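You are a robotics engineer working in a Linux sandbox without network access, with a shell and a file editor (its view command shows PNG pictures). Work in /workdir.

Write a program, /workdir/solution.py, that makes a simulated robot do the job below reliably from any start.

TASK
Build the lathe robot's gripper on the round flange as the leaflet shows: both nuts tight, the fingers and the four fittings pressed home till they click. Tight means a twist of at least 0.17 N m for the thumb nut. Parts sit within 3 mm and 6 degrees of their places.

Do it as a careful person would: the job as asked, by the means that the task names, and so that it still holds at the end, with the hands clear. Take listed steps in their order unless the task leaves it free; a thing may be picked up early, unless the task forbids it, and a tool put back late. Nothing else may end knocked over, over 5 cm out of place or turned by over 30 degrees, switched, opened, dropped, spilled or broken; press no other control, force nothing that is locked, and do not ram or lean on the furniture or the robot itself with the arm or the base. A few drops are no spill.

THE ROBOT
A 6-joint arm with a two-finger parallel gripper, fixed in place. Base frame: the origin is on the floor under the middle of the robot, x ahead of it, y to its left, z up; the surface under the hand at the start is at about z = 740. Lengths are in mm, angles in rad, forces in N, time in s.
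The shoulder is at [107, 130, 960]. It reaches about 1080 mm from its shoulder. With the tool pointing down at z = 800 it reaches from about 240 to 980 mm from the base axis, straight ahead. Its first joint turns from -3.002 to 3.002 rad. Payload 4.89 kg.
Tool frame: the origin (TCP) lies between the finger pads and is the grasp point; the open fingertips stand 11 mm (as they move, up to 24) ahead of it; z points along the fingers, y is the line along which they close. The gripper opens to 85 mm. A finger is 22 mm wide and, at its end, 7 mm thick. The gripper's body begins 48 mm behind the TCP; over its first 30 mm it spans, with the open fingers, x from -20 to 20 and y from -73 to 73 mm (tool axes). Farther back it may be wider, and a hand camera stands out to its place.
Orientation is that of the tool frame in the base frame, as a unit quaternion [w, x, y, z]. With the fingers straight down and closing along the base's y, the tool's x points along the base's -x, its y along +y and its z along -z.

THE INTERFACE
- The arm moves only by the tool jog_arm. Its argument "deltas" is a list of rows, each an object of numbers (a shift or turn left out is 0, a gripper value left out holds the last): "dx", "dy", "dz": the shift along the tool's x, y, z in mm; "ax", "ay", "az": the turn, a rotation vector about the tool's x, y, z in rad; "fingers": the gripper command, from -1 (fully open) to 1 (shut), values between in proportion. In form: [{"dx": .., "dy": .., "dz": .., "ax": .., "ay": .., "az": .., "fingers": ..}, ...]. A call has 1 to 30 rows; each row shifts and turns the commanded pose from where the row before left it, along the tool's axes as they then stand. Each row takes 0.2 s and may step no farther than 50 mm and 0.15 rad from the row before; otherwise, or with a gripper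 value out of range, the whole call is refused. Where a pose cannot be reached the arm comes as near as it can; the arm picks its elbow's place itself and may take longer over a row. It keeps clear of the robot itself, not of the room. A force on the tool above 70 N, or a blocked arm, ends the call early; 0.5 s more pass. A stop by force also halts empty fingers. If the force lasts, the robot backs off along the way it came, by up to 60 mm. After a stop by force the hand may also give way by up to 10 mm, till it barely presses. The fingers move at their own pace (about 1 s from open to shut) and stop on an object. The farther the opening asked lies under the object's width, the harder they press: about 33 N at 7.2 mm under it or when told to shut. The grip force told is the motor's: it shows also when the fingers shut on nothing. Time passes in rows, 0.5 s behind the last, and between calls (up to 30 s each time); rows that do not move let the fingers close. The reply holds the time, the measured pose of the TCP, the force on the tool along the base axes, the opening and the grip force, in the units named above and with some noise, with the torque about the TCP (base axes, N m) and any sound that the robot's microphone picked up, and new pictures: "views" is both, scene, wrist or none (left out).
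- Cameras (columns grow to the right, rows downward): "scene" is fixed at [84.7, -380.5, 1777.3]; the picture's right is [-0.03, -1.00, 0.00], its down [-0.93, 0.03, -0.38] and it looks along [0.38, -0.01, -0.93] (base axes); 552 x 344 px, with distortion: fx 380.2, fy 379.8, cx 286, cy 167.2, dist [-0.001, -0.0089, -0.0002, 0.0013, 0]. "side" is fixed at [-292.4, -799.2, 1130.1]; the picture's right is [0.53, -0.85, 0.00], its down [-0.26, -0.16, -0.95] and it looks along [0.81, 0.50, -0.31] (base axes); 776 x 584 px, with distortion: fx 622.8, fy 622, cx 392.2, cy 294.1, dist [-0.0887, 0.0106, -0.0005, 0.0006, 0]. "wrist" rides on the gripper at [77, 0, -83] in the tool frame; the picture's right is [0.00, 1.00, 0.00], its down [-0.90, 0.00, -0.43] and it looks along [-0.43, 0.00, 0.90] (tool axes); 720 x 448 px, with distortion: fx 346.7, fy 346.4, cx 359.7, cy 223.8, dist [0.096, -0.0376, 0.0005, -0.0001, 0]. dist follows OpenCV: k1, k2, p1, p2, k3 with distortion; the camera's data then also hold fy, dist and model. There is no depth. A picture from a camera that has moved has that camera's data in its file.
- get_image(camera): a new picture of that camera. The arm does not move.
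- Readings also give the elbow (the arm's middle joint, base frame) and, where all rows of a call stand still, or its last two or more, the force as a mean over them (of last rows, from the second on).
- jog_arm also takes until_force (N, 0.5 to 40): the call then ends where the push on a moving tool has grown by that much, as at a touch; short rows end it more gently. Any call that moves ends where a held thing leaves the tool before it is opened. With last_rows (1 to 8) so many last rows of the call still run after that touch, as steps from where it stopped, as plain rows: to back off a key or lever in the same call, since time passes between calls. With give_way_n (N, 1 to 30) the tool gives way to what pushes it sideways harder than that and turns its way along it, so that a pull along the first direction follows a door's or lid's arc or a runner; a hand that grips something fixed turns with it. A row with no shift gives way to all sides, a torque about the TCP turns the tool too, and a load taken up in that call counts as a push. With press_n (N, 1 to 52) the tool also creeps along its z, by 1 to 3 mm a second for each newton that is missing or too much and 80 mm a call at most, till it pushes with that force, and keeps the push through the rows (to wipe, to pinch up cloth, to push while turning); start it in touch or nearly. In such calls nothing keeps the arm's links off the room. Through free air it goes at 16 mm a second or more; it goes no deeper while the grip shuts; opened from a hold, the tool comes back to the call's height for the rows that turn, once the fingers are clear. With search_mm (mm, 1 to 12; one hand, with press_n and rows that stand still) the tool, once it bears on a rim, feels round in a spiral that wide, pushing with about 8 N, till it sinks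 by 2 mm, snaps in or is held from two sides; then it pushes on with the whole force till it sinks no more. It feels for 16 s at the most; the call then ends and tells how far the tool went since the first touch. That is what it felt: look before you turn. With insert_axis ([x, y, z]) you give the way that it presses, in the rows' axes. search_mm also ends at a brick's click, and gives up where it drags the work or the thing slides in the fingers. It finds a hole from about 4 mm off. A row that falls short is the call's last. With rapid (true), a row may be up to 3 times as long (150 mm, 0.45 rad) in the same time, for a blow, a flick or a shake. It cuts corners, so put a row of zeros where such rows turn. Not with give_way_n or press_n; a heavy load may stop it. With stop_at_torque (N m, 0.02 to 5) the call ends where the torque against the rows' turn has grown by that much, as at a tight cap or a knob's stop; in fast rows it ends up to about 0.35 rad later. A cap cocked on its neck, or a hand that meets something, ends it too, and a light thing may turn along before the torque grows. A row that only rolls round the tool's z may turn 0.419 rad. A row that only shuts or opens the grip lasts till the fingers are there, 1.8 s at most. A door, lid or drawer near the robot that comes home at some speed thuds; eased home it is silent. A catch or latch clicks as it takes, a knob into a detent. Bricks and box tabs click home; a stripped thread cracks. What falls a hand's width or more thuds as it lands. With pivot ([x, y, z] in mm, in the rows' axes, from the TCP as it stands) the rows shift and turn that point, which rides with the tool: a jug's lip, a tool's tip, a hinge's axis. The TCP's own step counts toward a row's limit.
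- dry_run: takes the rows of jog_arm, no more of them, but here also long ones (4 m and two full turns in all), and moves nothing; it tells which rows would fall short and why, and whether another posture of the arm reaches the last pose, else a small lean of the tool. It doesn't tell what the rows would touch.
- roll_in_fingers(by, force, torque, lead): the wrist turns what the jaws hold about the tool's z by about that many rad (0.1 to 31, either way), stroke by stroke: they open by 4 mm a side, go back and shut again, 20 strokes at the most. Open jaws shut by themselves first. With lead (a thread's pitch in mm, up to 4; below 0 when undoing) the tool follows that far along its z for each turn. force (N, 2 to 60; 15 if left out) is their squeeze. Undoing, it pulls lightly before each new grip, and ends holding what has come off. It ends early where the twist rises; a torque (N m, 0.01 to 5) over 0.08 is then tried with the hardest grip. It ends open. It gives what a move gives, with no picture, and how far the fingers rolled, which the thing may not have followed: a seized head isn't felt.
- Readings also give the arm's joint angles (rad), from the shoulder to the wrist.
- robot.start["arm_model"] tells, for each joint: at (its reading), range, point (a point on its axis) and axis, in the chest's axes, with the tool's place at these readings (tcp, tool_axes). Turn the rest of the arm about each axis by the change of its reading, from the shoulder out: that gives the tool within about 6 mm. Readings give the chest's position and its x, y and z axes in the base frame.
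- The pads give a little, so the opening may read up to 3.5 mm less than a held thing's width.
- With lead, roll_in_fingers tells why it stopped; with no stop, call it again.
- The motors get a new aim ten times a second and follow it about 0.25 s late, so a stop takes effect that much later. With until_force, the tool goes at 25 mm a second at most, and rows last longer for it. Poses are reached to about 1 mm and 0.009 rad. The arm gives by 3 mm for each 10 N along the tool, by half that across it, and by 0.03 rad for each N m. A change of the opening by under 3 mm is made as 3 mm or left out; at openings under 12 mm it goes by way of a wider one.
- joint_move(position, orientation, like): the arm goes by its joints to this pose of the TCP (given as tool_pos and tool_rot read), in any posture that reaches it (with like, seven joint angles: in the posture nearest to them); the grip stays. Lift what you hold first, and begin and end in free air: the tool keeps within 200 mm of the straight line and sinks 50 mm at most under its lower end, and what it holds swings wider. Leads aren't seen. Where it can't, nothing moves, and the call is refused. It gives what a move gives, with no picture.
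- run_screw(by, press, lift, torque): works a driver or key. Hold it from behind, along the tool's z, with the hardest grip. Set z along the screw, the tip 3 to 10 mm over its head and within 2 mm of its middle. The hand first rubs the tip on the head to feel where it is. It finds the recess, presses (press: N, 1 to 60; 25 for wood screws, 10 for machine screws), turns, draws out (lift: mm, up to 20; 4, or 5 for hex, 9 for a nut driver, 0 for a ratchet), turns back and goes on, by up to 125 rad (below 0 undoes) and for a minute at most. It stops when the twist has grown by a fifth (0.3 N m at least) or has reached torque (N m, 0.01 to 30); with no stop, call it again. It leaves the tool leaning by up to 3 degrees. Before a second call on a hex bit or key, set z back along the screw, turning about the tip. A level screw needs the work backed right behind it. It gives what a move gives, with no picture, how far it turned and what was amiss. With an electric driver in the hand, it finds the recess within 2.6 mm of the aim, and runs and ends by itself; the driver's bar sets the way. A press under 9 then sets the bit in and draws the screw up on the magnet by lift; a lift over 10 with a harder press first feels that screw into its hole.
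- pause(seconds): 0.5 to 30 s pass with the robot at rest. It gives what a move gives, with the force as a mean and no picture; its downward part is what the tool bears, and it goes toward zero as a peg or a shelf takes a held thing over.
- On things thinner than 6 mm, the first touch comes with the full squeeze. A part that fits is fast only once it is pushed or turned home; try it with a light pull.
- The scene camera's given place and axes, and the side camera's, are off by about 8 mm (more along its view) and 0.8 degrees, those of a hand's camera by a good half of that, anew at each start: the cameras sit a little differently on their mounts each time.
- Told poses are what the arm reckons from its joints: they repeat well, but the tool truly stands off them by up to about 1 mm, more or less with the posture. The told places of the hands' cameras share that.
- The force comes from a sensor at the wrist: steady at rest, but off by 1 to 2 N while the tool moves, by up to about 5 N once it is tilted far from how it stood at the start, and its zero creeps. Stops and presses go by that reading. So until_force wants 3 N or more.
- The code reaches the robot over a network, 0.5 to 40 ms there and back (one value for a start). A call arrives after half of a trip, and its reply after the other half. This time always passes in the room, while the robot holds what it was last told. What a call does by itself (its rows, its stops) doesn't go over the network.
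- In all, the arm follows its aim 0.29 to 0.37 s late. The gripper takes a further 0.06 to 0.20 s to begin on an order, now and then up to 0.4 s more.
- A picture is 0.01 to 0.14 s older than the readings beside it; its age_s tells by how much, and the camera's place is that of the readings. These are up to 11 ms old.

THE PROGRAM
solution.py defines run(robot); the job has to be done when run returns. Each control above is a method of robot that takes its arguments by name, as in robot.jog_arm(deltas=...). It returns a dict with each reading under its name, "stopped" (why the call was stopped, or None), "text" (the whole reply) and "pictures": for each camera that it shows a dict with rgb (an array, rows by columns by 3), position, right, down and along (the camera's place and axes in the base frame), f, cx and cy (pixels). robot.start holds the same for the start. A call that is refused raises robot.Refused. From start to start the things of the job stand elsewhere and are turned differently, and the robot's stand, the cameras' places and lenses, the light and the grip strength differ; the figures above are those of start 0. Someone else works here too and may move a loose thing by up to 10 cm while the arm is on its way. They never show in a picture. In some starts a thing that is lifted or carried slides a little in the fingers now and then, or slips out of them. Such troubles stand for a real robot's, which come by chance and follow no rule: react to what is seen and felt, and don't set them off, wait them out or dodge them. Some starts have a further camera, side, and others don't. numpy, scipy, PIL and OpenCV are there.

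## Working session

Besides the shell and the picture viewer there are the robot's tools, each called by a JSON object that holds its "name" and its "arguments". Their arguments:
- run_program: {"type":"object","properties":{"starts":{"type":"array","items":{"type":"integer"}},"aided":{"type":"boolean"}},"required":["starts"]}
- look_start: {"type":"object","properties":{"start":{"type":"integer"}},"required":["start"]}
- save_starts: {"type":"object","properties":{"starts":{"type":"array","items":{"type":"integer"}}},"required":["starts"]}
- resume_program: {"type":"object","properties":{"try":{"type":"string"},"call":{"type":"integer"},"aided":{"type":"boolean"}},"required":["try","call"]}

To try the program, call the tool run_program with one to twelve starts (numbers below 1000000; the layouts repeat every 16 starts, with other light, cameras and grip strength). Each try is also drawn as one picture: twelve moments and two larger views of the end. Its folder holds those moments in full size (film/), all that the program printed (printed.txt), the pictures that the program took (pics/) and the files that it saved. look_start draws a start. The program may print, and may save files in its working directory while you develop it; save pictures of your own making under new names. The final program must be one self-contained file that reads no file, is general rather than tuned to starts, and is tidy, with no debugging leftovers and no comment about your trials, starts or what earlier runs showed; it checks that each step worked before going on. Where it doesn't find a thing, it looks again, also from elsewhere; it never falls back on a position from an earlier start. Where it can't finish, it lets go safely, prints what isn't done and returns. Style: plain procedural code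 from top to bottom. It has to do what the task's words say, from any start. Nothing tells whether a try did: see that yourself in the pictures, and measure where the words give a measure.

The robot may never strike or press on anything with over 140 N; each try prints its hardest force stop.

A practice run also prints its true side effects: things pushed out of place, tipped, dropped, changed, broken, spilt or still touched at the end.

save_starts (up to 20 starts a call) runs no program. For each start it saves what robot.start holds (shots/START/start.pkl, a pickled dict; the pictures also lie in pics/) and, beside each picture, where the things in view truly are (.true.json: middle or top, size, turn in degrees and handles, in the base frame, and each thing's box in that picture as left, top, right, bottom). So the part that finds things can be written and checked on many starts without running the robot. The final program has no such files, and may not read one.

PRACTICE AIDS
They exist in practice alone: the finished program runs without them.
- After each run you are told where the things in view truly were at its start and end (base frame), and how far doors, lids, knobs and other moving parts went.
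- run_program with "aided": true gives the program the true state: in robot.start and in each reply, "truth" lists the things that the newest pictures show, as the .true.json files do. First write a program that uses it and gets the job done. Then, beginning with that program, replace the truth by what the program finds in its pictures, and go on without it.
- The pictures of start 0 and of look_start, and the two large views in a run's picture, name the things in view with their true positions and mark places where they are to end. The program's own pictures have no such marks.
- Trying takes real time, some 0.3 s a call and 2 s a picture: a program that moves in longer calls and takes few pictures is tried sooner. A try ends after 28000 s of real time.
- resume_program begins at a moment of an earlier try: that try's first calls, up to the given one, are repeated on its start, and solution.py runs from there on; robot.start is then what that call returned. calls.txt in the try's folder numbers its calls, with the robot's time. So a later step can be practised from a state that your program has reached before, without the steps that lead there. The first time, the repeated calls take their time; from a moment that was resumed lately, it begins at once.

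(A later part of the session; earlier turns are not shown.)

```bash
cd /workdir && cat src/a_geometry.py src/b_parts.py
```

```text
"""Build the air gripper on the round flange, in the leaflet's order.

Lengths are in mm, angles in rad. Poses are 4 x 4 matrices in the base frame. A part's own frame lies in the middle of
its foot, with z up and x pointing outward along the line of the studs. The flange's frame lies in the middle of its top.
"""
import cv2
import numpy as np
from numpy.linalg import inv, norm
from scipy.optimize import least_squares
from scipy.spatial import ConvexHull, KDTree
from scipy.spatial.transform import Rotation

UP = np.array([0.0, 0.0, 1.0])
S = {}  # what is known during the job: readings, calibration, where things are


class Trouble(Exception):
    """A step did not work."""


class Slipped(Exception):
    """The held part has left the fingers."""


# ---------------------------------------------------------------- geometry

def turn(vector):
    return Rotation.from_rotvec(vector).as_matrix()


def turn_of(rotation):
    return Rotation.from_matrix(rotation).as_rotvec()


def frame(position, rotation=np.eye(3)):
    T = np.eye(4)
    T[:3, :3], T[:3, 3] = rotation, position
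    return T


def upright(x, y, z, yaw=0.0):
    return frame([x, y, z], turn([0, 0, yaw]))


def raised(T, height):
    return frame(UP * height) @ T


def backed(T, distance):
    return T @ frame([0, 0, -distance])


def nudge(step):
    """A small change of pose: three shifts, and three turns given as arcs at a radius of 50 mm."""
    return frame(step[:3], turn(np.asarray(step[3:]) / 50))


def apply(T, points):
    return np.asarray(points, float) @ T[:3, :3].T + T[:3, 3]


def yaw_of(T):
    return np.arctan2(T[1, 0], T[0, 0])


def wrap(angle):
    return (angle + np.pi) % (2 * np.pi) - np.pi


def pointing_down(heading):
    """The tool's axes with the fingers down and the hand camera looking toward the heading."""
    c, s = np.cos(heading), np.sin(heading)
    return np.array([[-c, -s, 0], [-s, c, 0], [0, 0, -1.0]])


def swing(a, b):
    """The shortest turn, as a rotation vector, from one direction to another."""
    axis = np.cross(a, b) + [0, 1e-9, 0]
    return axis * np.arctan2(norm(axis), a @ b) / max(norm(axis), 1e-12)


# ---------------------------------------------------------------- shapes

def circle(d, z, x=0.0, y=0.0, n=24):
    a = (np.arange(n) + 0.5) * 2 * np.pi / n
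    r = d / 2 * (1 + np.pi ** 2 / (3 * n * n))
    return np.c_[x + r * np.cos(a), y + r * np.sin(a), np.full(n, float(z))]


def oblong(x0, x1, width, z):
    return np.array([[x0, -width / 2, z], [x1, -width / 2, z], [x1, width / 2, z], [x0, width / 2, z]], float)


def rounded(length, width, r, z):
    corners = []
    for k, (sx, sy) in enumerate(((1, 1), (-1, 1), (-1, -1), (1, -1))):
        a = np.linspace(0, np.pi / 2, 5) + k * np.pi / 2
        corners.append(np.c_[sx * (length / 2 - r) + r * np.cos(a), sy * (width / 2 - r) + r * np.sin(a), np.full(5, z)])
    return np.vstack(corners)


def rod(d, z0, z1, x=0.0, top=None, n=24):
    return circle(d, z0, x, n=n), circle(top or d, z1, x, n=n)


def block(x0, x1, width, z0, z1):
    return oblong(x0, x1, width, z0), oblong(x0, x1, width, z1)


def prism(outline, z0, z1):
    return tuple(np.c_[np.array(outline, float), np.full(len(outline), z)] for z in (z0, z1))


def shape(solids, marks=(), step=1.2):
    """A thing made of convex solids (each a lower and an upper outline) and of outlines marked on its top faces.

    Each row of its edges holds a point, the edge's direction, the normals of the two faces that meet there,
    whether the edge is sharp, and the length that the point stands for.
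    """
    lines, hulls = [], []
    for low, high in solids:
        side = np.cross(np.roll(low, -1, 0) - low, high - low)
        side /= norm(side, axis=1)[:, None]
        hulls.append((np.vstack([side, UP, -UP]), np.r_[(side * low).sum(1), high[0, 2], -low[0, 2]]))
        for i in range(len(low)):
            lines += [(high[i - 1], high[i], side[i - 1], UP, True), (low[i - 1], low[i], side[i - 1], -UP, True),
                      (low[i], high[i], side[i - 1], side[i], side[i - 1] @ side[i] < 0.8)]
    for ring in marks:
        lines += [(ring[i - 1], ring[i], UP, UP, True) for i in range(len(ring))]
    edges = []
    for a, b, first, second, sharp in lines:
        length = norm(b - a)
        n = int(length / step + 0.4) or 1
        points = a + np.outer((np.arange(n) + 0.5) / n, b - a)
        edges.append(np.c_[points, np.tile(np.r_[(b - a) / length, first, second, sharp, length / n], (n, 1))])
    edges = np.vstack(edges)
    cloud = np.vstack([edges[:, :3]] + [skin(low, high, 2.5 * step) for low, high in solids])
    top, cloud = cloud[:, 2].max(), cloud[np.unique(np.round(cloud / (2.5 * step)), axis=0, return_index=True)[1]]
    return dict(edges=edges[~seams(edges, hulls)], hulls=hulls, solids=solids, cloud=cloud, top=top)


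def seams(edges, hulls):
    """Which edge points are no edge to the eye, because another solid carries one of their faces on."""
    def inside(points):
        return np.any([(points @ normals.T < offsets).all(1) for normals, offsets in hulls], 0)
    flat = np.zeros(len(edges), bool)
    for face, other in ((edges[:, 6:9], edges[:, 9:12]), (edges[:, 9:12], edges[:, 6:9])):
        onward = other - face * (face * other).sum(1)[:, None]
        beyond = edges[:, :3] + 0.4 * onward / (norm(onward, axis=1)[:, None] + 1e-9)
        flat |= inside(beyond - 0.02 * face) & ~inside(beyond + 0.02 * face) & (norm(onward, axis=1) > 0.1)
    return flat


def skin(low, high, step):
    """Points all over the faces of a solid."""
    def between(a, b):
        return np.linspace(a, b, int(norm(b - a, axis=-1).max() / step) + 2).reshape(-1, 3)
    low, high = np.split(np.linspace([low, high], np.roll([low, high], 1, 1), int(norm(low[1] - low[0]) / step) + 3)
                         .swapaxes(0, 1).reshape(-1, 3), 2)
    return np.vstack([between(low, high), between(low, low.mean(0)), between(high, high.mean(0))])


def plate(height, marks):
    outline = rounded(126, 56, 8, 0)[:, :2]
    return shape([prism(outline, 0, height - 0.45)], marks + [circle(7, height - 0.4, x) for x in (-52, 52)], step=2)




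# ---------------------------------------------------------------- the parts, the fixtures and the hand

def pad_shape():
    lips = [prism([(-4.6, 0), (-4.6, 13), (-9.3, 13)], 0, 31.3), prism([(-4.6, 0), (-9.3, -13), (-4.6, -13)], 0, 31.3)]
    return shape([block(-4.6, 9, 26, 0, 31.3)] + lips, [circle(6.8, 31.3, 1.9)])


def valve_shape():
    return shape([rod(7.6, 0, 12), rod(13.6, 12, 22), rod(16, 22, 38.8)])


PORTS = {'orange fitting': (32, 52), 'brass nozzle': (-32, 52), 'red valve': (32, -52), 'blue valve': (-32, -52)}
RACK_HOLES = (-67.5, -22.5, 22.5, 67.5)
SHAPES = {
    'orange fitting': shape([rod(7.6, 0, 12), rod(14, 12, 49.2), rod(13.8, 49.2, 56.5)]),
    'brass nozzle': shape([rod(7.6, 0, 12), rod(16, 12, 27.5), rod(12, 27.5, 59), rod(12, 59, 77, top=4)]),
    'red valve': valve_shape(),
    'blue valve': valve_shape(),
    'spring': shape([rod(21.1, 0, 12.7)], [circle(16.7, 12.7)]),
    'housing': plate(30, [circle(36.6, 29.6)]),
    'piston': shape([rod(35.6, 0, 9.5), rod(10, 9.5, 35)]),
    'jaw guide': plate(24, [oblong(-33.8, 33.8, 25, 23.6)]),
    'wedge': shape([(oblong(-12, 12, 24, 0), oblong(-8.5, 8.5, 24, 15.7))], [circle(11, 15.7)]),
    'jaw': shape([(oblong(-7.7, 12.3, 24, 0), oblong(-12, 12.3, 24, 17)), block(-4.6, 9.3, 16, 17, 41.5)]),
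    'cover': plate(8, [oblong(13.3, 34.7, 17.7, 7.6), oblong(-34.7, -13.3, 17.7, 7.6)]),
    'nut': shape([rod(13.6, 0, 19.5), rod(22, 19.5, 32.1)], [circle(6.6, 33)]),
    'finger': shape([block(-12, 12, 28, 0, 20), block(4.2, 12, 28, 20, 47.6), rod(5.8, 20, 41.2, -3.7)]),
    'pad': pad_shape(),
    'flange': shape([block(-94, 94, 100, -36, -28), rod(156, -15, 0, n=48), rod(14, 0, 6), rod(6, 0, 76, -52), rod(6, 0, 76, 52)],
                    [circle(24, 0, x, y, n=32) for x, y in PORTS.values()], step=1.6),
    'rack': shape([block(-98, 98, 16, 0, 3), block(-84.5, 84.5, 30, 0, 17.2)], [circle(9, 17.2, x) for x in RACK_HOLES], step=2),
    'leaflet': shape([(oblong(-216, 216, 260, 0) + [0, 130, 0], oblong(-216, 216, 6, 255) + [0, 155, 0])], step=4),
}

# Each part's number, colour, and in how many turns it looks the same (0: it is round).
PARTS = {
    'housing': (1, 'grey', 2), 'jaw guide': (1, 'blue', 2), 'cover': (1, 'grey', 2),
    'orange fitting': (1, 'orange', 0), 'brass nozzle': (1, 'brass', 0), 'red valve': (1, 'red', 0), 'blue valve': (1, 'blue', 0),
    'spring': (1, 'grey', 0), 'piston': (1, 'grey', 0), 'wedge': (1, 'brass', 2), 'jaw': (2, 'grey', 1),
    'nut': (2, 'brass', 0), 'finger': (2, 'grey', 1), 'pad': (2, 'green', 1),
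}
PLATES = ('housing', 'jaw guide', 'cover')
EITHER_WAY_UP = ('spring', 'housing', 'cover', 'pad')
COLOURS = {'table': (-0.33, 0.03), 'grey': (0, 0), 'brass': (0.28, -1.1), 'green': (-0.93, -0.77), 'blue': (-0.6, 0.66),
           'red': (1.17, 0.03), 'wood': (0.28, -0.42), 'orange': (0.6, -0.87)}

FLANGE_HEIGHT, FLANGE_RADIUS = 36.0, 78.0
RINGS = shape([], [circle(24, 0, x, y, n=32) for x, y in PORTS.values()])


def resting_faces(kind):
    """The planes on which a part can come to rest, as rows of outward normal and offset; its foot comes first."""
    solids = [np.vstack(solid) for solid in SHAPES[kind]['solids']]
    centre = np.average([s.mean(0) for s in solids], 0, [ConvexHull(s).volume for s in solids])
    planes = ConvexHull(np.vstack(solids)).equations
    planes = planes[np.unique(planes.round(2) + 0.0, axis=0, return_index=True)[1]]
    heights = -planes[:, :3] @ centre - planes[:, 3]
    under = centre + planes[:, :3] * heights[:, None]
    steady = ((under @ planes[:, :3].T + planes[:, 3]).max(1) < 0.15) & (heights < 2 * heights.min() + 5)
    planes = planes[steady | (planes[:, 2] < -0.999)]
    return planes[planes[:, 2].argsort()]


def resting(kind, plane, rotation=np.eye(3)):
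    """The part tipped from a rotation onto one of its faces, with its middle over the origin."""
    rotation = turn(swing(rotation @ plane[:3], -UP)) @ rotation
    return frame([*-rotation[:2, 2] * SHAPES[kind]['top'] / 2, -plane[3]], rotation)


def fallen_rests(kind):
    """The ways of lying on the table that look different from each other and from standing."""
    rests, looks = [], []
    for plane in resting_faces(kind):
        x, y, z = plane[:3]
        look = [(0, 0), (x, y), (abs(x), abs(y))][PARTS[kind][2]] + (z,)
        if kind in EITHER_WAY_UP:
            look = look[0], abs(look[1]), abs(z)
        if all(norm(np.subtract(look, other)) > 0.08 for other in looks):
            looks.append(look)
            rests.append(resting(kind, plane))
    return rests[1:]


FALLEN = {kind: fallen_rests(kind) for kind in PARTS}


def fingertip(width):
    return np.interp(width, [0, 12, 21, 30, 42, 55, 68, 85], [24.1, 24.0, 23.6, 23.2, 21.7, 19.5, 16.5, 10.6])


def finger_boxes(width):
    """One finger at this opening as boxes in the tool's frame: half its width in x, then its spans in y and z."""
    y, z = width / 2, fingertip(width)
    return [(11, y, y + 7.5, z - 38, z), (8, y, y + 13, z - 38, z - 5), (20, y, y + 15, -70, z - 38),
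            (14, y, y + 32, -70, z - 44), (14, y, y / 2 + 51, -70, z - 58)]


def hand_boxes(width):
    """The hand at this opening, with its camera and plug, as boxes in the tool's frame: their middles and half sizes."""
    spans = [(-x, x, *sorted((side * y0, side * y1)), z0, z1) for x, y0, y1, z0, z1 in finger_boxes(width) for side in (-1, 1)]
    spans += [(-20, 20, -66 - width / 12, 66 + width / 12, -110, -48), (-38, 38, -40, 40, -150, -68),
              (0, 105, -17, 17, -135, -73), (-64, 0, -20, 20, -130, -78)]
    spans = np.array(spans, float)
    return (spans[:, 1::2] + spans[:, ::2]) / 2, (spans[:, 1::2] - spans[:, ::2]) / 2
```

```bash
cd /workdir && cat src/c_vision.py src/d_scene.py
```

```text
# ---------------------------------------------------------------- pictures

def make_view(picture, width=None):
    """A picture with its camera. A width (the gripper's opening) marks it as the hand camera's."""
    axes = Rotation.from_matrix(np.c_[picture['right'], picture['down'], picture['along']]).as_matrix()
    rgb = cv2.GaussianBlur(np.asarray(picture['rgb'], np.float32), (0, 0), 0.6)
    view = dict(picture=picture, width=width, told=frame(picture['position'], axes), rgb=rgb, clear=np.ones(rgb.shape[:2], np.uint8),
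                K=np.array([[picture['f'], 0, picture['cx']], [0, picture.get('fy', picture['f']), picture['cy']], [0, 0, 1]]),
                dist=np.array(picture.get('dist', np.zeros(5)), float))
    view['cam'] = view['told']
    if width is not None:
        view['cam'] = view['told'] @ S['correction']
        for side in (-1, 1):
            for half_x, y0, y1, z0, z1 in finger_boxes(width):
                corners = np.array([[x, side * y, z] for x in (-half_x, half_x) for y in (y0, y1) for z in (max(z0, -60), z1)])
                fill(view['clear'], project(view, S['mount'] @ S['correction'], corners), 0)
    return view


def project(view, cam, points):
    p = (points - cam[:3, 3]) @ cam[:3, :3]
    x, y = np.clip(p[:, :2] / np.maximum(p[:, 2:], 1.0), -1.3, 1.3).T
    k1, k2, p1, p2, k3 = view['dist'][:5]
    r2 = x * x + y * y
    g = 1 + r2 * (k1 + r2 * (k2 + r2 * k3))
    bent = np.c_[x * g + 2 * p1 * x * y + p2 * (r2 + 2 * x * x), y * g + p1 * (r2 + 2 * y * y) + 2 * p2 * x * y]
    return bent * np.diag(view['K'])[:2] + view['K'][:2, 2]


def ground(view, uv, z):
    """The points at height z that these pixels show."""
    p = cv2.undistortPoints(np.array(uv, float).reshape(-1, 1, 2), view['K'], view['dist'])[:, 0]
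    rays = np.c_[p, np.ones(len(p))] @ view['cam'][:3, :3].T
    return view['cam'][:3, 3] + rays * ((z - view['cam'][2, 3]) / np.minimum(rays[:, 2], -1e-3))[:, None]


def fill(mask, uv, value=1):
    cv2.fillConvexPoly(mask, cv2.convexHull(np.int32(np.round(uv * 16))), value, shift=4)


def sample(image, uv):
    uv = np.asarray(uv, np.float32)
    return cv2.remap(image, uv[..., 0], uv[..., 1], cv2.INTER_LINEAR, borderMode=cv2.BORDER_REPLICATE)


def in_sight(view, uv, border=4):
    h, w = view['clear'].shape
    u, v = np.round(uv).astype(int).T
    inside = (u >= border) & (v >= border) & (u < w - border) & (v < h - border)
    return inside & (view['clear'][np.clip(v, 0, h - 1), np.clip(u, 0, w - 1)] > 0)


def chroma(rgb):
    """Red over green and blue over green, as logarithms: light and shade drop out, a colour cast only shifts them."""
    t = np.log(rgb + 6)
    return np.stack([t[..., 0] - t[..., 1], t[..., 2] - t[..., 1]], -1)


# ---------------------------------------------------------------- fitting shapes to the edges in pictures

CHANCE = 0.2  # the share of a shape's edges that is found in a wrong place, too


def hidden_by(hulls, eye, points):
    hidden = np.zeros(len(points), bool)
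    for normals, offsets in hulls:
        rate = (points - eye) @ normals.T
        t = (offsets - 0.25 - normals @ eye) / np.where(rate == 0, 1e-9, rate)
        hidden |= np.where(rate < 0, t, 0).max(1) < np.where(rate >= 0, t, 1).min(1)
    return hidden


def seen_edges(model, view, cam):
    """The edge points that a camera (its pose in the model's frame) sees, their pixels, normals and lengths there."""
    e = model['edges']
    sight = cam[:3, 3] - e[:, :3]
    first, second = (e[:, 6:9] * sight).sum(1) > 0, (e[:, 9:12] * sight).sum(1) > 0
    e = e[np.where(e[:, 12] > 0, first | second, first != second)]
    e = e[~hidden_by(model['hulls'], cam[:3, 3], e[:, :3])]
    uv = project(view, cam, e[:, :3])
    along = project(view, cam, e[:, :3] + e[:, 3:6]) - uv
    size = norm(along, axis=1) + 1e-9
    ok = in_sight(view, uv)
    return e[ok, :3], uv[ok], (along[:, ::-1] * [-1, 1] / size[:, None])[ok], (size * e[:, 13])[ok]


def match_edges(view, uv, normal, reach):
    """How far along its normal the likeliest edge lies from each point (pixels), and how clear it is (0 to 1)."""
    s = np.arange(-reach - 1, reach + 1.01, 0.5)
    line = uv[:, None] + s[None, :, None] * normal[:, None]
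    profile = sum(sample(view['rgb'], line + k * normal[:, None, ::-1] * [1, -1]) for k in (-1, 0, 1)) / 3
    slope = norm((profile[:, 2:] - profile[:, :-2]) / (profile.mean(1, keepdims=True) + 25), axis=2)
    middle, s = slope[:, 1:-1], s[2:-2]
    merit = ((middle >= slope[:, :-2]) & (middle >= slope[:, 2:])) * middle / (middle + 0.15) * np.exp(-0.8 * (s / reach) ** 2)
    k = merit.argmax(1)
    a, b, c = (slope[np.arange(len(uv)), k + i] for i in range(3))
    offset = s[k] + 0.25 * np.clip((a - c) / (a - 2 * b + c - 1e-9), -1, 1)
    return offset, np.where(merit.max(1) > 0, b * b / (b * b + 0.06 ** 2), 0)


def fit(model, views, cameras, x, reaches=(6, 4, 3, 2, 2), prior=0.0):
    """Adjust x till the model's edges lie on those in the views; cameras(x) gives their poses in the model's frame.

    Returns x and the share of the model's edges that was found.
    """
    first = np.array(x, float)
    x, found = first.copy(), 0.0
    stiffness = np.eye(len(x)) * prior
    for reach in reaches:
        varied = [cameras(x + 0.01 * d) for d in np.eye(len(x))]
        rows = []
        for i, (view, cam) in enumerate(zip(views, cameras(x))):
            points, uv, normal, length = seen_edges(model, view, cam)
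            if len(points) > 5:
                slopes = [((project(view, cams[i], points) - uv) * normal).sum(1) / 0.01 for cams in varied]
                rows.append(np.column_stack([*match_edges(view, uv, normal, reach), length, *slopes]))
        if not rows:
            return x, 0.0
        rows = np.vstack(rows)
        offset, weight, J = rows[:, 0], rows[:, 1] * rows[:, 2], rows[:, 3:]
        step = np.zeros(len(x))
        for scale in (reach, reach / 2, reach / 4):
            w = weight / (1 + ((offset - J @ step) / scale) ** 2) ** 2
            step = np.linalg.solve(J.T @ (J * w[:, None]) + stiffness + 0.01 * np.eye(len(x)),
                                   J.T @ (w * offset) - stiffness @ (x - first))
        x += step
        found = (weight * np.exp(-(offset - J @ step) ** 2)).sum() / rows[:, 2].sum()
    return x, found


def fit_on_table(model, views, pose, reaches=(6, 4, 3, 2, 2)):
    """Slide and turn a thing on its support till it fits the views."""
    def posed(x):
        return upright(pose[0, 3] + x[0], pose[1, 3] + x[1], pose[2, 3], x[2] / 20) @ frame([0, 0, 0], pose[:3, :3])
    x, found = fit(model, views, lambda x: [inv(posed(x)) @ v['cam'] for v in views], np.zeros(3), reaches, prior=1.0)
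    return posed(x), found


def edge_maps(view):
    """For each of eight directions, how clear an edge across it is at each pixel."""
    if 'maps' not in view:
        level = 8 * cv2.GaussianBlur(view['rgb'], (0, 0), 3) + 200
        gx, gy = (cv2.Sobel(view['rgb'], -1, *order) / level for order in ((1, 0), (0, 1)))
        a, b, size = (gx * gx - gy * gy).sum(2), 2 * (gx * gy).sum(2), (gx * gx + gy * gy).sum(2) + 1e-9
        strength = np.sqrt(size) / (np.sqrt(size) + 0.08) * view['clear']
        view['maps'] = np.array([strength * (0.5 + (a * np.cos(t) + b * np.sin(t)) / size / 2) ** 3
                                 for t in np.arange(8) * np.pi / 4], np.float32)
    return view['maps']


def search(model, views, poses, radius, step):
    """Slide each pose to where the model's edges agree best with the views. Returns the poses, the best first."""
    s = np.arange(-radius, radius + 0.1, step)
    shifts = np.array([(x, y, 0) for x in s for y in s])
    results = []
    for pose in poses:
        total = np.zeros(len(shifts))
        for view in views:
            seen = seen_edges(model, view, inv(pose) @ view['cam'])
            stride = len(seen[0]) // 120 + 1
            points, uv, normal, length = (a[::stride] for a in seen)
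            rates = np.array([project(view, view['cam'], apply(pose, points) + d) - uv for d in np.eye(3)])
            u, v = np.rint(uv + np.tensordot(shifts, rates, 1)).astype(int).transpose(2, 0, 1)
            k = np.rint(np.arctan2(normal[:, 1], normal[:, 0]) * 8 / np.pi).astype(int) % 8
            h, w = view['clear'].shape
            total += (edge_maps(view)[k, np.clip(v, 0, h - 1), np.clip(u, 0, w - 1)] - CHANCE) @ length * stride
        results.append((total.max(), frame(shifts[total.argmax()]) @ pose))
    return [pose for _, pose in sorted(results, key=lambda r: -r[0])]


def spot_flange(view):
    """The flange's rough pose, from the four coloured rings round its ports, or None."""
    step, z = 3.0, S['table'] + FLANGE_HEIGHT
    s = np.arange(-1100, 1100, step)
    grid = np.dstack([*np.meshgrid(s, s, indexing='ij'), np.full((len(s), len(s)), z)])
    uv = project(view, view['cam'], grid.reshape(-1, 3))
    inside = in_sight(view, uv).reshape(len(s), -1)
    colour = chroma(sample(view['rgb'], uv.reshape(len(s), -1, 2)))
    around = [(cv2.medianBlur(np.uint8(np.clip(c * 100 + 128, 0, 255)), 15) - 128.0) / 100 for c in cv2.split(colour)]
    red, blue = (cv2.GaussianBlur(c, (0, 0), 1.5) - a for c, a in zip(cv2.split(colour), around))
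    signs = {'orange fitting': np.minimum(red, -blue), 'brass nozzle': -blue - red,
             'red valve': red + blue / 2, 'blue valve': 1.5 * np.minimum(blue, -red)}
    best, pose = 0.08, None
    for yaw in np.radians(np.arange(0, 360, 5)):
        shifts = -np.round(np.array(list(PORTS.values())) @ turn([0, 0, yaw])[:2, :2].T / step).astype(int)
        score = np.min([np.roll(signs[name] * inside, shift, (0, 1)) for name, shift in zip(PORTS, shifts)], 0)
        k = np.unravel_index(score.argmax(), score.shape)
        if score[k] > best:
            best, pose = score[k], upright(*grid[k], yaw)
    return pose




def calibrate(views, flange):
    """Find the flange's pose and how the hand camera sits on its mount, from views of the rings from all round."""
    middles = np.array([(x, y, 0.0) for x, y in PORTS.values()])
    pixels = []
    for view in views:
        tries = [flange @ upright(0, 0, 0, yaw) for yaw in np.radians([-4, -2, 0, 2, 4])]
        pose, _ = fit_on_table(RINGS, [view], search(RINGS, [view], tries, 27, 1.5)[0])
        pixels.append(project(view, view['cam'], apply(pose, middles)))

    def cameras(x):
        return [inv(flange @ upright(*x[:3], x[3] / 50)) @ view['told'] @ nudge(x[4:]) for view in views]

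    def misses(x):
        return np.ravel([project(view, cam, middles) - uv for view, cam, uv in zip(views, cameras(x), pixels)])

    x, found = fit(RINGS, views, cameras, least_squares(misses, np.zeros(10), loss='soft_l1').x, (4, 3, 2, 2))
    return flange @ upright(*x[:3], x[3] / 50), nudge(x[4:]), found


# ---------------------------------------------------------------- finding the things on the table

def colour_at(view, colour):
    """Where the view shows this colour."""
    if 'labels' not in view:
        tint = chroma(cv2.GaussianBlur(view['rgb'], (0, 0), 0.8)) - S['white']
        view['labels'] = norm(tint[:, :, None] - np.array(list(COLOURS.values()), np.float32), axis=3).argmin(2).astype(np.uint8)
    return (view['labels'] == list(COLOURS).index(colour)) & (view['clear'] > 0)


def grown(mask, pixels):
    return cv2.dilate(np.uint8(mask), np.ones((2 * pixels + 1,) * 2, np.uint8)) > 0


def outline(view, kind, pose, margin=0):
    """The pixels that a thing covers."""
    mask = np.zeros_like(view['clear'])
    for low, high in SHAPES[kind]['solids']:
        points = np.vstack([low + (high - low) * s for s in np.linspace(0, 1, 12 if kind == 'leaflet' else 2)])
        if kind == 'leaflet':
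            points = np.vstack([points + (np.roll(points, 1, 0) - points) * s for s in np.linspace(0, 1, 12)])
        points = apply(pose, points)
        points = points[(points - view['cam'][:3, 3]) @ view['cam'][:3, 2] > 10]
        if len(points) > 2:
            fill(mask, project(view, view['cam'], points))
    return grown(mask, margin)


def bare_table(views, x, y):
    """Over a grid in the flange's frame: its points, where some view shows bare table, and where only something else."""
    grid = np.dstack([*np.meshgrid(x, y), np.full((len(y), len(x)), -FLANGE_HEIGHT)])
    seen, bare = np.zeros(grid.shape[:2], bool), np.zeros(grid.shape[:2], bool)
    for view in views:
        uv = project(view, view['cam'], apply(S['flange'], grid.reshape(-1, 3)))
        inside = in_sight(view, uv).reshape(len(y), -1)
        seen |= inside
        bare |= inside & (sample(np.float32(colour_at(view, 'table')), uv.reshape(len(y), -1, 2)) > 0.5)
    return grid, bare, seen & ~bare


def find_leaflet(views):
    """The leaflet stands where a strip as long as it is hides the table, behind the flange."""
    step = 5.0
    grid, bare, hidden = bare_table(views, np.arange(-600, 601, step), np.arange(100, 460, step))
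    evidence = np.float32(hidden) - bare
    best, pose = 0.3, None
    for yaw in np.radians(np.arange(-30, 31, 1.0)):
        s = np.arange(-260, 261, step)
        a, b = (np.dstack(np.meshgrid(s, s)) @ turn([0, 0, yaw])[:2, :2]).transpose(2, 0, 1)
        inside = (abs(a) < 216) & (b > 0) & (b < 50)
        kernel = np.float32(np.where(inside, 1, -1.0 * ((abs(a) < 250) & (b > -40) & (b < 50))))
        score = cv2.filter2D(evidence, -1, kernel / abs(kernel).sum(), borderType=cv2.BORDER_CONSTANT)
        k = np.unravel_index(score.argmax(), score.shape)
        if score[k] > best:
            best, pose = score[k], S['flange'] @ upright(*grid[k], yaw)
    return pose


def note_table(views):
    """Note the table's edges, but for the far one, which may be out of sight, and a grid of spots that lie well inside them."""
    grid, bare, _ = bare_table(views, np.arange(-800, 801, 5.0), np.arange(-450, 551, 5.0))
    _, labels, sizes, _ = cv2.connectedComponentsWithStats(cv2.erode(np.uint8(bare), np.ones((3, 3), np.uint8)))
    grid = apply(S['flange'], grid)
    top = np.float32(grid[labels == 1 + sizes[1:, 4].argmax()][:, :2])
    S['edges'] = ConvexHull(cv2.boxPoints(cv2.minAreaRect(top))).equations
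    S['spots'] = grid[::4, ::4][inside_table(grid[::4, ::4]) > 90]
    S['edges'] = S['edges'][S['edges'][:, :2] @ S['flange'][:2, 1] < 0.7]


def inside_table(points):
    """How far points lie inside the table's edges."""
    return -(points[..., :2] @ S['edges'][:, :2].T + S['edges'][:, 2]).max(-1)


def over_table(view):
    """The pixels that have the table top behind them."""
    if 'table' not in view:
        h, w = view['clear'].shape
        uv = np.dstack(np.meshgrid(np.arange(4, w, 8), np.arange(4, h, 8)))
        view['table'] = cv2.resize(inside_table(ground(view, uv, S['table'])).reshape(len(uv), -1), (w, h)) > 0
    return view['table']


def middle_of(thing):
    return apply(thing['pose'], [0, 0, SHAPES[thing['kind']]['top'] / 2])


def cloud_of(kind, pose):
    return apply(pose, SHAPES[kind]['cloud'])


def loose(kind=None):
    return [t for t in S['things'] if not t.get('fixed') and kind in (None, t['kind'])]


def nearest(kind, point, within=np.inf):
    things = [t for t in loose(kind) if norm((middle_of(t) - point)[:2]) < within]
    return min(things, key=lambda t: norm((middle_of(t) - point)[:2]), default=None)


def missing(kind):
    return sum(t['kind'] == kind for t in S['things']) < (PARTS[kind][0] if kind in PARTS else 1)


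def forget(thing):
    S['things'] = [t for t in S['things'] if t is not thing]


def shown(view, kind, pose):
    """The share of a thing that lies in the view, clear of the fingers."""
    return in_sight(view, project(view, view['cam'], cloud_of(kind, pose)[::3])).mean()


def tinted(view, kind, pose, colour):
    """The share of a thing's outline that the view shows in this colour."""
    mask = outline(view, kind, pose) & (view['clear'] > 0)
    return colour_at(view, colour)[mask].sum() / (mask.sum() + 1)


def patches(view, colour):
    """The patches of a colour that lie on the table and belong to no known thing: their masks, middles (pixels) and areas (mm2)."""
    free = colour_at(view, colour) & over_table(view)
    for thing in S['things']:
        key = thing['kind'], thing['pose'].tobytes()
        if key not in view:
            view[key] = np.packbits(outline(view, thing['kind'], thing['pose'], 8 if thing['kind'] == 'leaflet' else 3))
        free = free & (np.unpackbits(view[key], count=free.size).reshape(free.shape) == 0)
    free = cv2.morphologyEx(np.uint8(free), cv2.MORPH_OPEN, np.ones((4, 4), np.uint8))
    count, labels, _, middles = cv2.connectedComponentsWithStats(np.uint8(grown(free, 3)))
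    for i in range(1, count):
        mask = (labels == i) & (free > 0)
        sight = ground(view, middles[i], S['table'] + 15)[0] - view['cam'][:3, 3]
        area = mask.sum() * ((sight @ view['cam'][:3, 2]) / view['K'][0, 0]) ** 2
        if 60 < area < 14000 and norm(sight) < 520 and colour_at(view, 'table')[grown(mask, 6) & ~grown(mask, 4)].mean() > 0.25:
            yield mask, middles[i], area


def cut_off(view, mask):
    rim = grown(mask, 3)
    return bool(not (view['clear'] & over_table(view))[rim].all() or rim[[0, -1]].any() or rim[:, [0, -1]].any())


def explain(views, view, mask, middle, kind, rest):
    """How well a patch is explained by a thing that rests in a given way: a mark from 0 to 1, and the thing's pose."""
    cloud, colour = cloud_of(kind, rest), PARTS[kind][1] if kind in PARTS else 'wood'
    length, height = np.ptp(cloud[:, :2], axis=0).max(), cloud[:, 2].max()
    alike = 1 if abs(rest[2, 2]) < 0.99 else PARTS[kind][2] if kind in PARTS else 2
    spot = ground(view, middle, S['table'] + 0.65 * height)[0]
    yaws = np.linspace(0, 2 * np.pi / alike, int(np.clip(0.75 * length, 24, 60) / alike), endpoint=False) if alike else [0]
    tries = [upright(*spot[:2], S['table'], yaw) @ rest for yaw in yaws]
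    others = [v for v in views if v is not view and shown(v, kind, tries[0]) > 0.9 and tinted(v, kind, tries[0], colour) > 0.1]
    chosen = [view] + sorted(others, key=lambda v: norm(v['cam'][:3, 3] - spot))[:2]
    large, results = length > 100, []
    for pose in search(SHAPES[kind], chosen, tries, *((36, 3) if large else (14, 1.4)))[:1 if large else 5]:
        pose, found = fit_on_table(SHAPES[kind], chosen, pose, (6, 4, 3, 2) if large else (3, 2, 2))
        inside = outline(view, kind, pose)
        mark = found * grown(inside, 1)[mask].mean() * min(1, 4 * mask.sum() / (inside.sum() + 1))
        results.append((mark * min(1, max(shown(v, kind, pose) for v in chosen) / 0.7), pose))
    return max(results, key=lambda r: r[0])


def identify(views, view, mask, middle, kinds, thorough):
    """The thing, of these kinds, that explains a patch best. Standing things, and kinds that are still missing, are preferred."""
    things = []
    for fallen in (False, True):
        for kind in kinds:
            doubt = 0.06 * (not missing(kind)) + (0.12 if kind in PLATES else 0.04) * fallen
            for rest in FALLEN.get(kind, []) if fallen else [np.eye(4)]:
                mark, pose = explain(views, view, mask, middle, kind, rest)
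                things.append(dict(kind=kind, pose=pose, mark=mark - doubt, fixed=kind == 'rack'))
        best = max(things, key=lambda t: t['mark'])
        if best['mark'] > (0.68 if thorough else 0.5):
            break
    S.setdefault('ranks', []).append(sorted(things, key=lambda t: -t['mark'])[:3])  #DEV
    return best


def take_stock(views, target=None):
    """Add to the known things whatever lies unexplained in these views; what lies near the target gets most care."""
    for large in (True, False):
        for colour in list(COLOURS)[1:]:
            kinds = [k for k in PARTS if PARTS[k][1] == colour and (k in PLATES) == large] + ['rack'] * (large and colour == 'wood')
            kinds = [k for k in kinds if sum(t['kind'] == k and t.get('fixed', False) for t in S['things']) < PARTS.get(k, [1])[0]]
            tried = []
            while kinds:
                todo = [(cut_off(view, mask), -area, i, mask, middle) for i, view in enumerate(views)
                        for mask, middle, area in patches(view, colour)
                        if (area > 2000 if large else area < 2400) and (i, *middle.round()) not in tried]
                if not todo:
                    break
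                _, _, i, mask, middle = min(todo, key=lambda p: p[:3])
                tried.append((i, *middle.round()))
                thorough = target is not None and norm(ground(views[i], middle, target[2])[0] - target) < 40
                thing = identify(views, views[i], mask, middle, kinds, thorough)
                if thing['mark'] > 0.33:
                    S['things'].append(thing)
        if large:
            look_in_rack(views)


def look_in_rack(views):
    """Find out which of the missing fittings stand in the rack's holes."""
    for pose in [t['pose'] @ frame([x, 0, 5]) for t in S['things'] if t['kind'] == 'rack' for x in RACK_HOLES]:
        things = []
        for kind in [k for k in PORTS if all(t['kind'] != k for t in S['things']) and not nearest(None, pose[:3, 3], 5)]:
            chosen = [v for v in views if shown(v, kind, pose) > 0.9]
            tint = max([tinted(v, kind, pose, PARTS[kind][1]) for v in chosen], default=0)
            things.append(dict(kind=kind, pose=pose, mark=fit_on_table(SHAPES[kind], chosen, pose, (2, 2))[1] + min(tint, 0.2)))
        S['things'] += [t for t in sorted(things, key=lambda t: t['mark'])[-1:] if t['mark'] > 0.56]


def review(views, target=None):
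    """Bring the known things up to date with the last of these views. The target is identified anew in any case."""
    view, doubted = views[-1], []
    for thing in loose():
        kind, pose = thing['kind'], thing['pose']
        if thing is target or (shown(view, kind, pose) > 0.9 and norm(pose[:3, 3] - view['cam'][:3, 3]) < 450
                               and fit_on_table(SHAPES[kind], [view], pose, (4, 2))[1] < 0.3):
            doubted.append(thing)
            forget(thing)
    take_stock(views, target and middle_of(target))
    for thing in doubted:
        if thing is not target and not nearest(None, middle_of(thing), 20):
            if tinted(view, thing['kind'], thing['pose'], 'table') < (0.8 if PARTS[thing['kind']][1] == 'grey' else 0.6):
                S['things'].append(thing)
```

```bash
cd /workdir && cat src/e_arm.py src/f_find.py
```

```text
# ---------------------------------------------------------------- the arm's reach and its room to move

def posture(T):
    """For a tool pose: the first and last joint's angles, the arm's stretch, and its joints from the hand to the elbow."""
    wrist = apply(T, [0, 0, -242])
    away = wrist - S['shoulder']
    first = np.arctan2(away[1], away[0]) - np.arcsin(min(1.0, 134 / norm(away[:2])))
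    side = np.array([-np.sin(first), np.cos(first), 0])
    across = np.cross(T[:3, 2], side)
    bend = wrist - 100 * across / norm(across)
    arm = bend - 134 * side - S['shoulder']
    stretch = norm(arm)
    along = (stretch ** 2 + 425 ** 2 - 392 ** 2) / (2 * stretch)
    elbow = S['shoulder'] + (along * arm + np.sqrt(max(425 ** 2 - along ** 2, 0)) * np.cross(arm, side)) / stretch
    joints = [apply(T, [0, 0, -125]), wrist, bend, bend - 127 * side, elbow]
    return first, np.arctan2(T[:3, 0] @ side, T[:3, 1] @ side), stretch, joints


def reachable(T):
    first, last, stretch, _ = posture(T)
    return abs(first) < 2.9 and abs(last) < 2.95 and 200 < stretch < 802


def drawn_in(T):
    """The pose, moved toward the robot as far as the arm's length calls for."""
    inward = (S['shoulder'] - T[:3, 3]) * [1, 1, 0]
    for _ in range(150):
        if posture(T)[2] < 802:
            break
        T = frame(3 * inward / norm(inward)) @ T
    return T


def obstacles(but=None):
    return np.vstack([cloud_of(t['kind'], t['pose']) for t in S['things'] if t is not but])


def box_gap(points, middles, halves):
    d = abs(points[:, None] - middles) - halves
    return (norm(np.maximum(d, 0), axis=2) + np.minimum(d.max(2), 0)).min(initial=99)


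def room(T, width, points):
    """The least gap between these points and the hand and arm, with the tool at this pose."""
    local = apply(inv(T), points)
    gap = box_gap(local[(abs(local - [20, 0, -60]) < 125).all(1)], *hand_boxes(width))
    joints = posture(T)[3]
    high = points[points[:, 2] > min(j[2] for j in joints) - 100]
    for a, b in zip(joints, joints[1:]):
        s = np.clip((high - a) @ (b - a) / norm(b - a) ** 2, 0, 1)
        gap = min(gap, norm(high - a - s[:, None] * (b - a), axis=1).min(initial=999) - 62)
    return gap


def lowest(T, width):
    """The height of the hand's lowest point over the table."""
    middles, halves = hand_boxes(width)
    hand = (apply(T, middles)[:, 2] - halves @ abs(T[2, :3])).min()
    return min(hand, min(j[2] for j in posture(T)[3]) - 75) - S['table']


def part_room(kind, pose, points):
    """The least gap between these points and the box round a part."""
    low, high = SHAPES[kind]['cloud'].min(0), SHAPES[kind]['cloud'].max(0)
    local = apply(inv(pose), points)
    return box_gap(local[(abs(local) < 160).all(1)], (low + high)[None] / 2, (high - low)[None] / 2)


def between(A, B):
    """Poses from one to another, a row apart, with the hand turning the way that its last joint allows."""
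    ends = []
    for T in (A, B):
        first, last = posture(T)[:2]
        lean = swing(-UP, T[:3, 2])
        level = turn(-lean) @ T[:3, :3]
        ends.append(np.r_[T[:3, 3], lean, first - last + wrap(np.arctan2(-level[1, 0], -level[0, 0]) - first + last)])
    step = ends[1] - ends[0]
    count = int(max(norm(step[:3]) / 40, (norm(step[3:6]) + abs(step[6])) / 0.135) + 0.999)
    return [frame(p[:3], turn(p[3:6]) @ pointing_down(p[6])) for p in np.linspace(*ends, count + 1)[1:]]


def route(goal):
    """A way to the goal: up, across and down, as low as there is room. A load, which may slide or fall, is raised late."""
    start, points, held = S['aim'], obstacles(), S['held']
    level, sag = (start[2, 3], held['grip']['reach'] / 2) if held else (max(start[2, 3], goal[2, 3]), 0)

    def gap(T, slide=0):
        free = min(room(T, S['opening'], points), lowest(T, S['opening']))
        if held:
            pose = raised(T @ held['pose'], -slide)
            free = min(free, part_room(held['kind'], pose, points) - 3, cloud_of(held['kind'], pose)[:, 2].min() - S['table'])
        return free

    def chain(corners):
        return [T for a, b in zip(corners, corners[1:]) for T in between(a, b)]

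    first, last = (raised(T, level - T[2, 3]) for T in (start, goal))
    front = frame([*apply(S['flange'], [0, -80, 0])[:2], level], goal[:3, :3])
    best, leeways = (-99, None), [max(0, 14 - gap(T)) for T in (start, goal)]
    for corners in ([first, last], [first, front, last]):
        poses, lifts = [first] + chain(corners), [0]
        for T in poses:
            lifts.append(next((h for h in range(lifts[-1], 300, 10) if gap(drawn_in(raised(T, h)), sag) > 12), lifts[-1]))
        top = max(lifts[-1], goal[2, 3] - level)
        poses = [drawn_in(raised(T, h if held else top)) for T, h in zip(poses, lifts[2:-1] + [top, top])]
        up, across, down = between(start, poses[0]), chain(poses), between(poses[-1], goal)
        least = min([gap(T) + leeways[0] for T in up] + [gap(T) for T in across] + [gap(T) + leeways[1] for T in down], default=99)
        best = max(best, (least, (up, across, down)), key=lambda b: b[0])
        if least > 9:
            break
    if best[0] < 3:
        raise Trouble('there is no free way for the arm')
    return best[1]


# ---------------------------------------------------------------- moving

GIVE = np.array([0.15, 0.15, 0.4])  # mm for each newton


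def heard(reply):
    S['reply'] = reply
    S['clicks'] += any(line.startswith('heard') and 'snap' in line for line in reply['text'].splitlines())
    log('   ', reply['t'], tool_pose()[:3, 3].round(1), reply['wrist_force'], reply['grip_width'], (reply['stopped'] or '')[:60], extra(reply))  #DEV
    return reply


def tool_pose():
    w, x, y, z = S['reply']['tool_rot']
    return frame(S['reply']['tool_pos'], Rotation.from_quat([x, y, z, w]).as_matrix())


def jog(poses, **options):
    """Run through the poses. Returns why the arm stopped early, or None."""
    for i in range(0, len(poses), 30):
        rows = []
        for T in poses[i:i + 30]:
            step = inv(S['aim']) @ T
            rows.append(dict(zip(('dx', 'dy', 'dz', 'ax', 'ay', 'az'), map(float, np.r_[step[:3, 3], turn_of(step[:3, :3])]))))
            S['aim'] = T
        reply = heard(S['robot'].jog_arm(deltas=rows, **options))
        miss = inv(S['aim']) @ tool_pose()
        if reply['stopped'] or 'press_n' in options or norm(miss[:3, 3]) > 2 or norm(turn_of(miss[:3, :3])) > 0.03:
            S['aim'] = frame(-GIVE * reply['wrist_force']) @ tool_pose()
        if S['held'] and (reply['grip_width'] < S['opening'] - 5 or 'left the tool' in (reply['stopped'] or '')):
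            raise Slipped
        if reply['stopped']:
            return reply['stopped']
    return None


def move(goal, **options):
    return jog(between(S['aim'], goal), **options)


def travel(goal):
    """Go to a pose by a free way. With a load, or after a stop, the hand comes down by touch and stays short of what it meets."""
    for again in (False, True, True):
        up, across, down = route(goal)
        wary = dict(until_force=6) if again or S['held'] else {}
        if not jog(up) and not jog(across, **(wary if again else {})):
            if not jog(down, **wary):
                return
            if wary:
                log('TOUCHED ON THE WAY DOWN')  #DEV
                move(drawn_in(raised(tool_pose(), 20)))
                return
        log('STOPPED ON THE WAY')  #DEV
        move(drawn_in(raised(tool_pose(), 60)))
    raise Trouble('the arm was stopped on its way')


def settle(goal, **options):
    """Go to a pose nearby, and take out what the arm misses it by. Returns why the arm stopped early, or None."""
    stopped = move(goal, **options)
    for _ in range(0 if stopped else 3):
        now = tool_pose()
        shift, twist = goal[:3, 3] - now[:3, 3], turn_of(goal[:3, :3] @ now[:3, :3].T)
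        shift, twist = shift * (abs(shift) > 0.65), twist * (abs(twist) > 0.006)
        if not shift.any() and not twist.any():
            break
        S['aim'] = frame(goal[:3, 3] - shift, turn(-twist) @ goal[:3, :3])
        move(goal)
    return stopped


def open_to(width):
    S['opening'] = float(np.clip(width, 0, 85))
    heard(S['robot'].jog_arm(deltas=[dict(fingers=1 - S['opening'] / 42.5)]))


def photo():
    view = make_view(S['robot'].get_image(camera='wrist')['pictures']['wrist'], S['reply']['grip_width'])
    view['tool'] = view['told'] @ inv(S['mount'])
    keep(view)  #DEV
    return view


def looking(point, heading, elevation, distance):
    """The tool's pose at which the hand camera has this point in the middle of its picture."""
    slant = np.radians(elevation) - np.arcsin(S['mount'][2, 2])
    aim = frame(point, pointing_down(heading) @ turn([0, slant, 0]))
    return aim @ frame(-S['mount'][:3, 3] - distance * S['mount'][:3, 2])


def look_at(point, heading, elevation=70, distance=200):
    """Take a picture of a place, from the free and reachable stand that is nearest to the one asked for."""
    points = obstacles()
    stands = [(abs(dh) + abs(de) / 40 + dd / 80, looking(point, heading + dh, elevation + de, distance + dd))
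              for dh in np.arange(-3, 3.1, 0.5) for de in (0, -12, 12, -24, -36) for dd in (0, 40, 90, 160)]
    for _, T in sorted(stands, key=lambda s: s[0]):
        if reachable(T) and T[2, 2] < -0.75 and room(T, S['opening'], points) > 18 and lowest(T, S['opening']) > 55:
            travel(T)
            return photo()
    raise Trouble('there is no stand to look from')


def outward(point):
    return np.arctan2(*(point - S['shoulder'])[1::-1])


# ---------------------------------------------------------------- getting to know the table

# Places that the hand camera is aimed at, in the flange's frame: for its calibration (with heading, elevation and distance),
# and to see the whole table.
ROUND_FLANGE = ((-130, 0, 0, 65, 250), (130, 0, 0, 65, 250), (0, 0, 0, 45, 240), (0, 0, 1.6, 65, 240),
                (0, -30, 1.6, 90, 240), (0, -30, -1.6, 90, 240), (0, 0, -1.6, 65, 240))
OVER_TABLE = ((0, -100), (-350, -90), (-400, 160), (-150, 150), (150, 150), (400, 160), (370, -90))


def find_flange():
    """The flange's rough pose and a view of it from above. While no camera shows it, the arm swings aside."""
    start, pictures, shoulder = S['aim'], S['reply']['pictures'], frame(S['shoulder'])
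    for angle in (0, 0.5, -0.5, 1.0, -1.0):
        if angle:
            move(shoulder @ upright(0, 0, 0, angle) @ inv(shoulder) @ start)
            pictures = {name: S['robot'].get_image(camera=name)['pictures'][name] for name in pictures}
        for picture in pictures.values():
            flange = spot_flange(make_view(picture))
            if flange is not None:
                move(drawn_in(looking(flange[:3, 3], yaw_of(flange) + np.pi / 2, 90, 345)))
                view = photo()
                flange = spot_flange(view)
                if flange is not None:
                    return flange, view
    raise Trouble('the flange was not found')


def get_bearings():
    """Calibrate the hand camera on the flange, then find the leaflet and the parts."""
    flange, view = find_flange()
    views = [view]
    for x, y, heading, elevation, distance in ROUND_FLANGE:
        move(drawn_in(looking(apply(flange, [x, y, 0]), yaw_of(flange) + np.pi / 2 + heading, elevation, distance)))
        views.append(photo())
    S['flange'], S['correction'], found = calibrate(views, flange)
    log('calibrated', S['flange'][:3, 3], S['correction'][:3, 3], found)  #DEV
    if found < 0.4:
        raise Trouble('the flange could not be measured')
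    S['table'] = S['flange'][2, 3] - FLANGE_HEIGHT
    views = [make_view(v['picture'], v['width']) for v in views]
    steel = apply(S['flange'], circle(60, 0))
    S['white'] = np.median(np.vstack([chroma(sample(v['rgb'], project(v, v['cam'], steel)[None]))[0] for v in views]), 0)
    note_fixtures(views)
    open_to(0)
    wide = [look_over(x, y) for x, y in OVER_TABLE]
    note_fixtures(views + wide)
    note_table(views + wide)
    take_stock(views[:1] + wide)
    log_things()  #DEV


def note_fixtures(views):
    poses = dict(flange=S['flange'], leaflet=find_leaflet(views))
    S['things'] = [dict(kind=kind, pose=pose, fixed=True) for kind, pose in poses.items() if pose is not None]


def look_over(x, y, heading=0.0, elevation=80, distance=340):
    return look_at(apply(S['flange'], [x, y, -FLANGE_HEIGHT]), yaw_of(S['flange']) + np.pi / 2 + heading, elevation, distance)


def standing(thing):
    return thing['pose'][2, 2] > 0.99


def look_round(kind, spot):
    """Look over the surroundings of a spot, from more sides while a part of this kind is missing."""
    views = []
    for heading in (0, 1.6, -1.6):
        if missing(kind):
            views.append(look_at(spot, outward(spot) + heading, 80, 290))
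            review(views)


def inspect(thing):
    """Look closely at where a thing was last seen, and from a second side if it is not plainly there. Returns the views."""
    spot = middle_of(thing)
    views = [look_at(spot, outward(spot), 62, 190)]
    review(views, thing)
    seen = nearest(None, spot, 30)
    if not seen:
        look_round(thing['kind'], spot)
    elif seen['mark'] < 0.55 or seen['kind'] != thing['kind'] or not standing(seen):
        views.append(look_at(spot, outward(spot) + 1.4, 78, 200))
        review(views, seen)
    return views


def locate(kind, near):
    """A part of this kind that has just been seen from close by, and those views. A missing part is searched for."""
    stands = [(x, y, *way) for way in ((1.2, 85, 300), (-1.2, 60, 300), (0, 55, 260), (3.1, 88, 260)) for x, y in OVER_TABLE]
    checked = []
    for _ in range(60):
        thing = nearest(kind, near)
        suspects = [t for t in loose() if PARTS[t['kind']][1] == PARTS[kind][1] and t['mark'] < 0.55
                    and all(norm(middle_of(t) - spot) > 30 for spot in checked)]
        if thing:
            views = inspect(thing)
            thing = nearest(kind, middle_of(thing), 30)
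            if thing:
                show('first', kind, views, thing['pose'], thing['mark'], ranks())  #DEV
                return thing, views
            log('GONE', kind)  #DEV
        elif suspects:
            checked.append(middle_of(suspects[0]))
            inspect(suspects[0])
        elif stands:
            review([look_over(*stands.pop(0))])
        else:
            break
    raise Trouble('the %s was not found' % kind)
```

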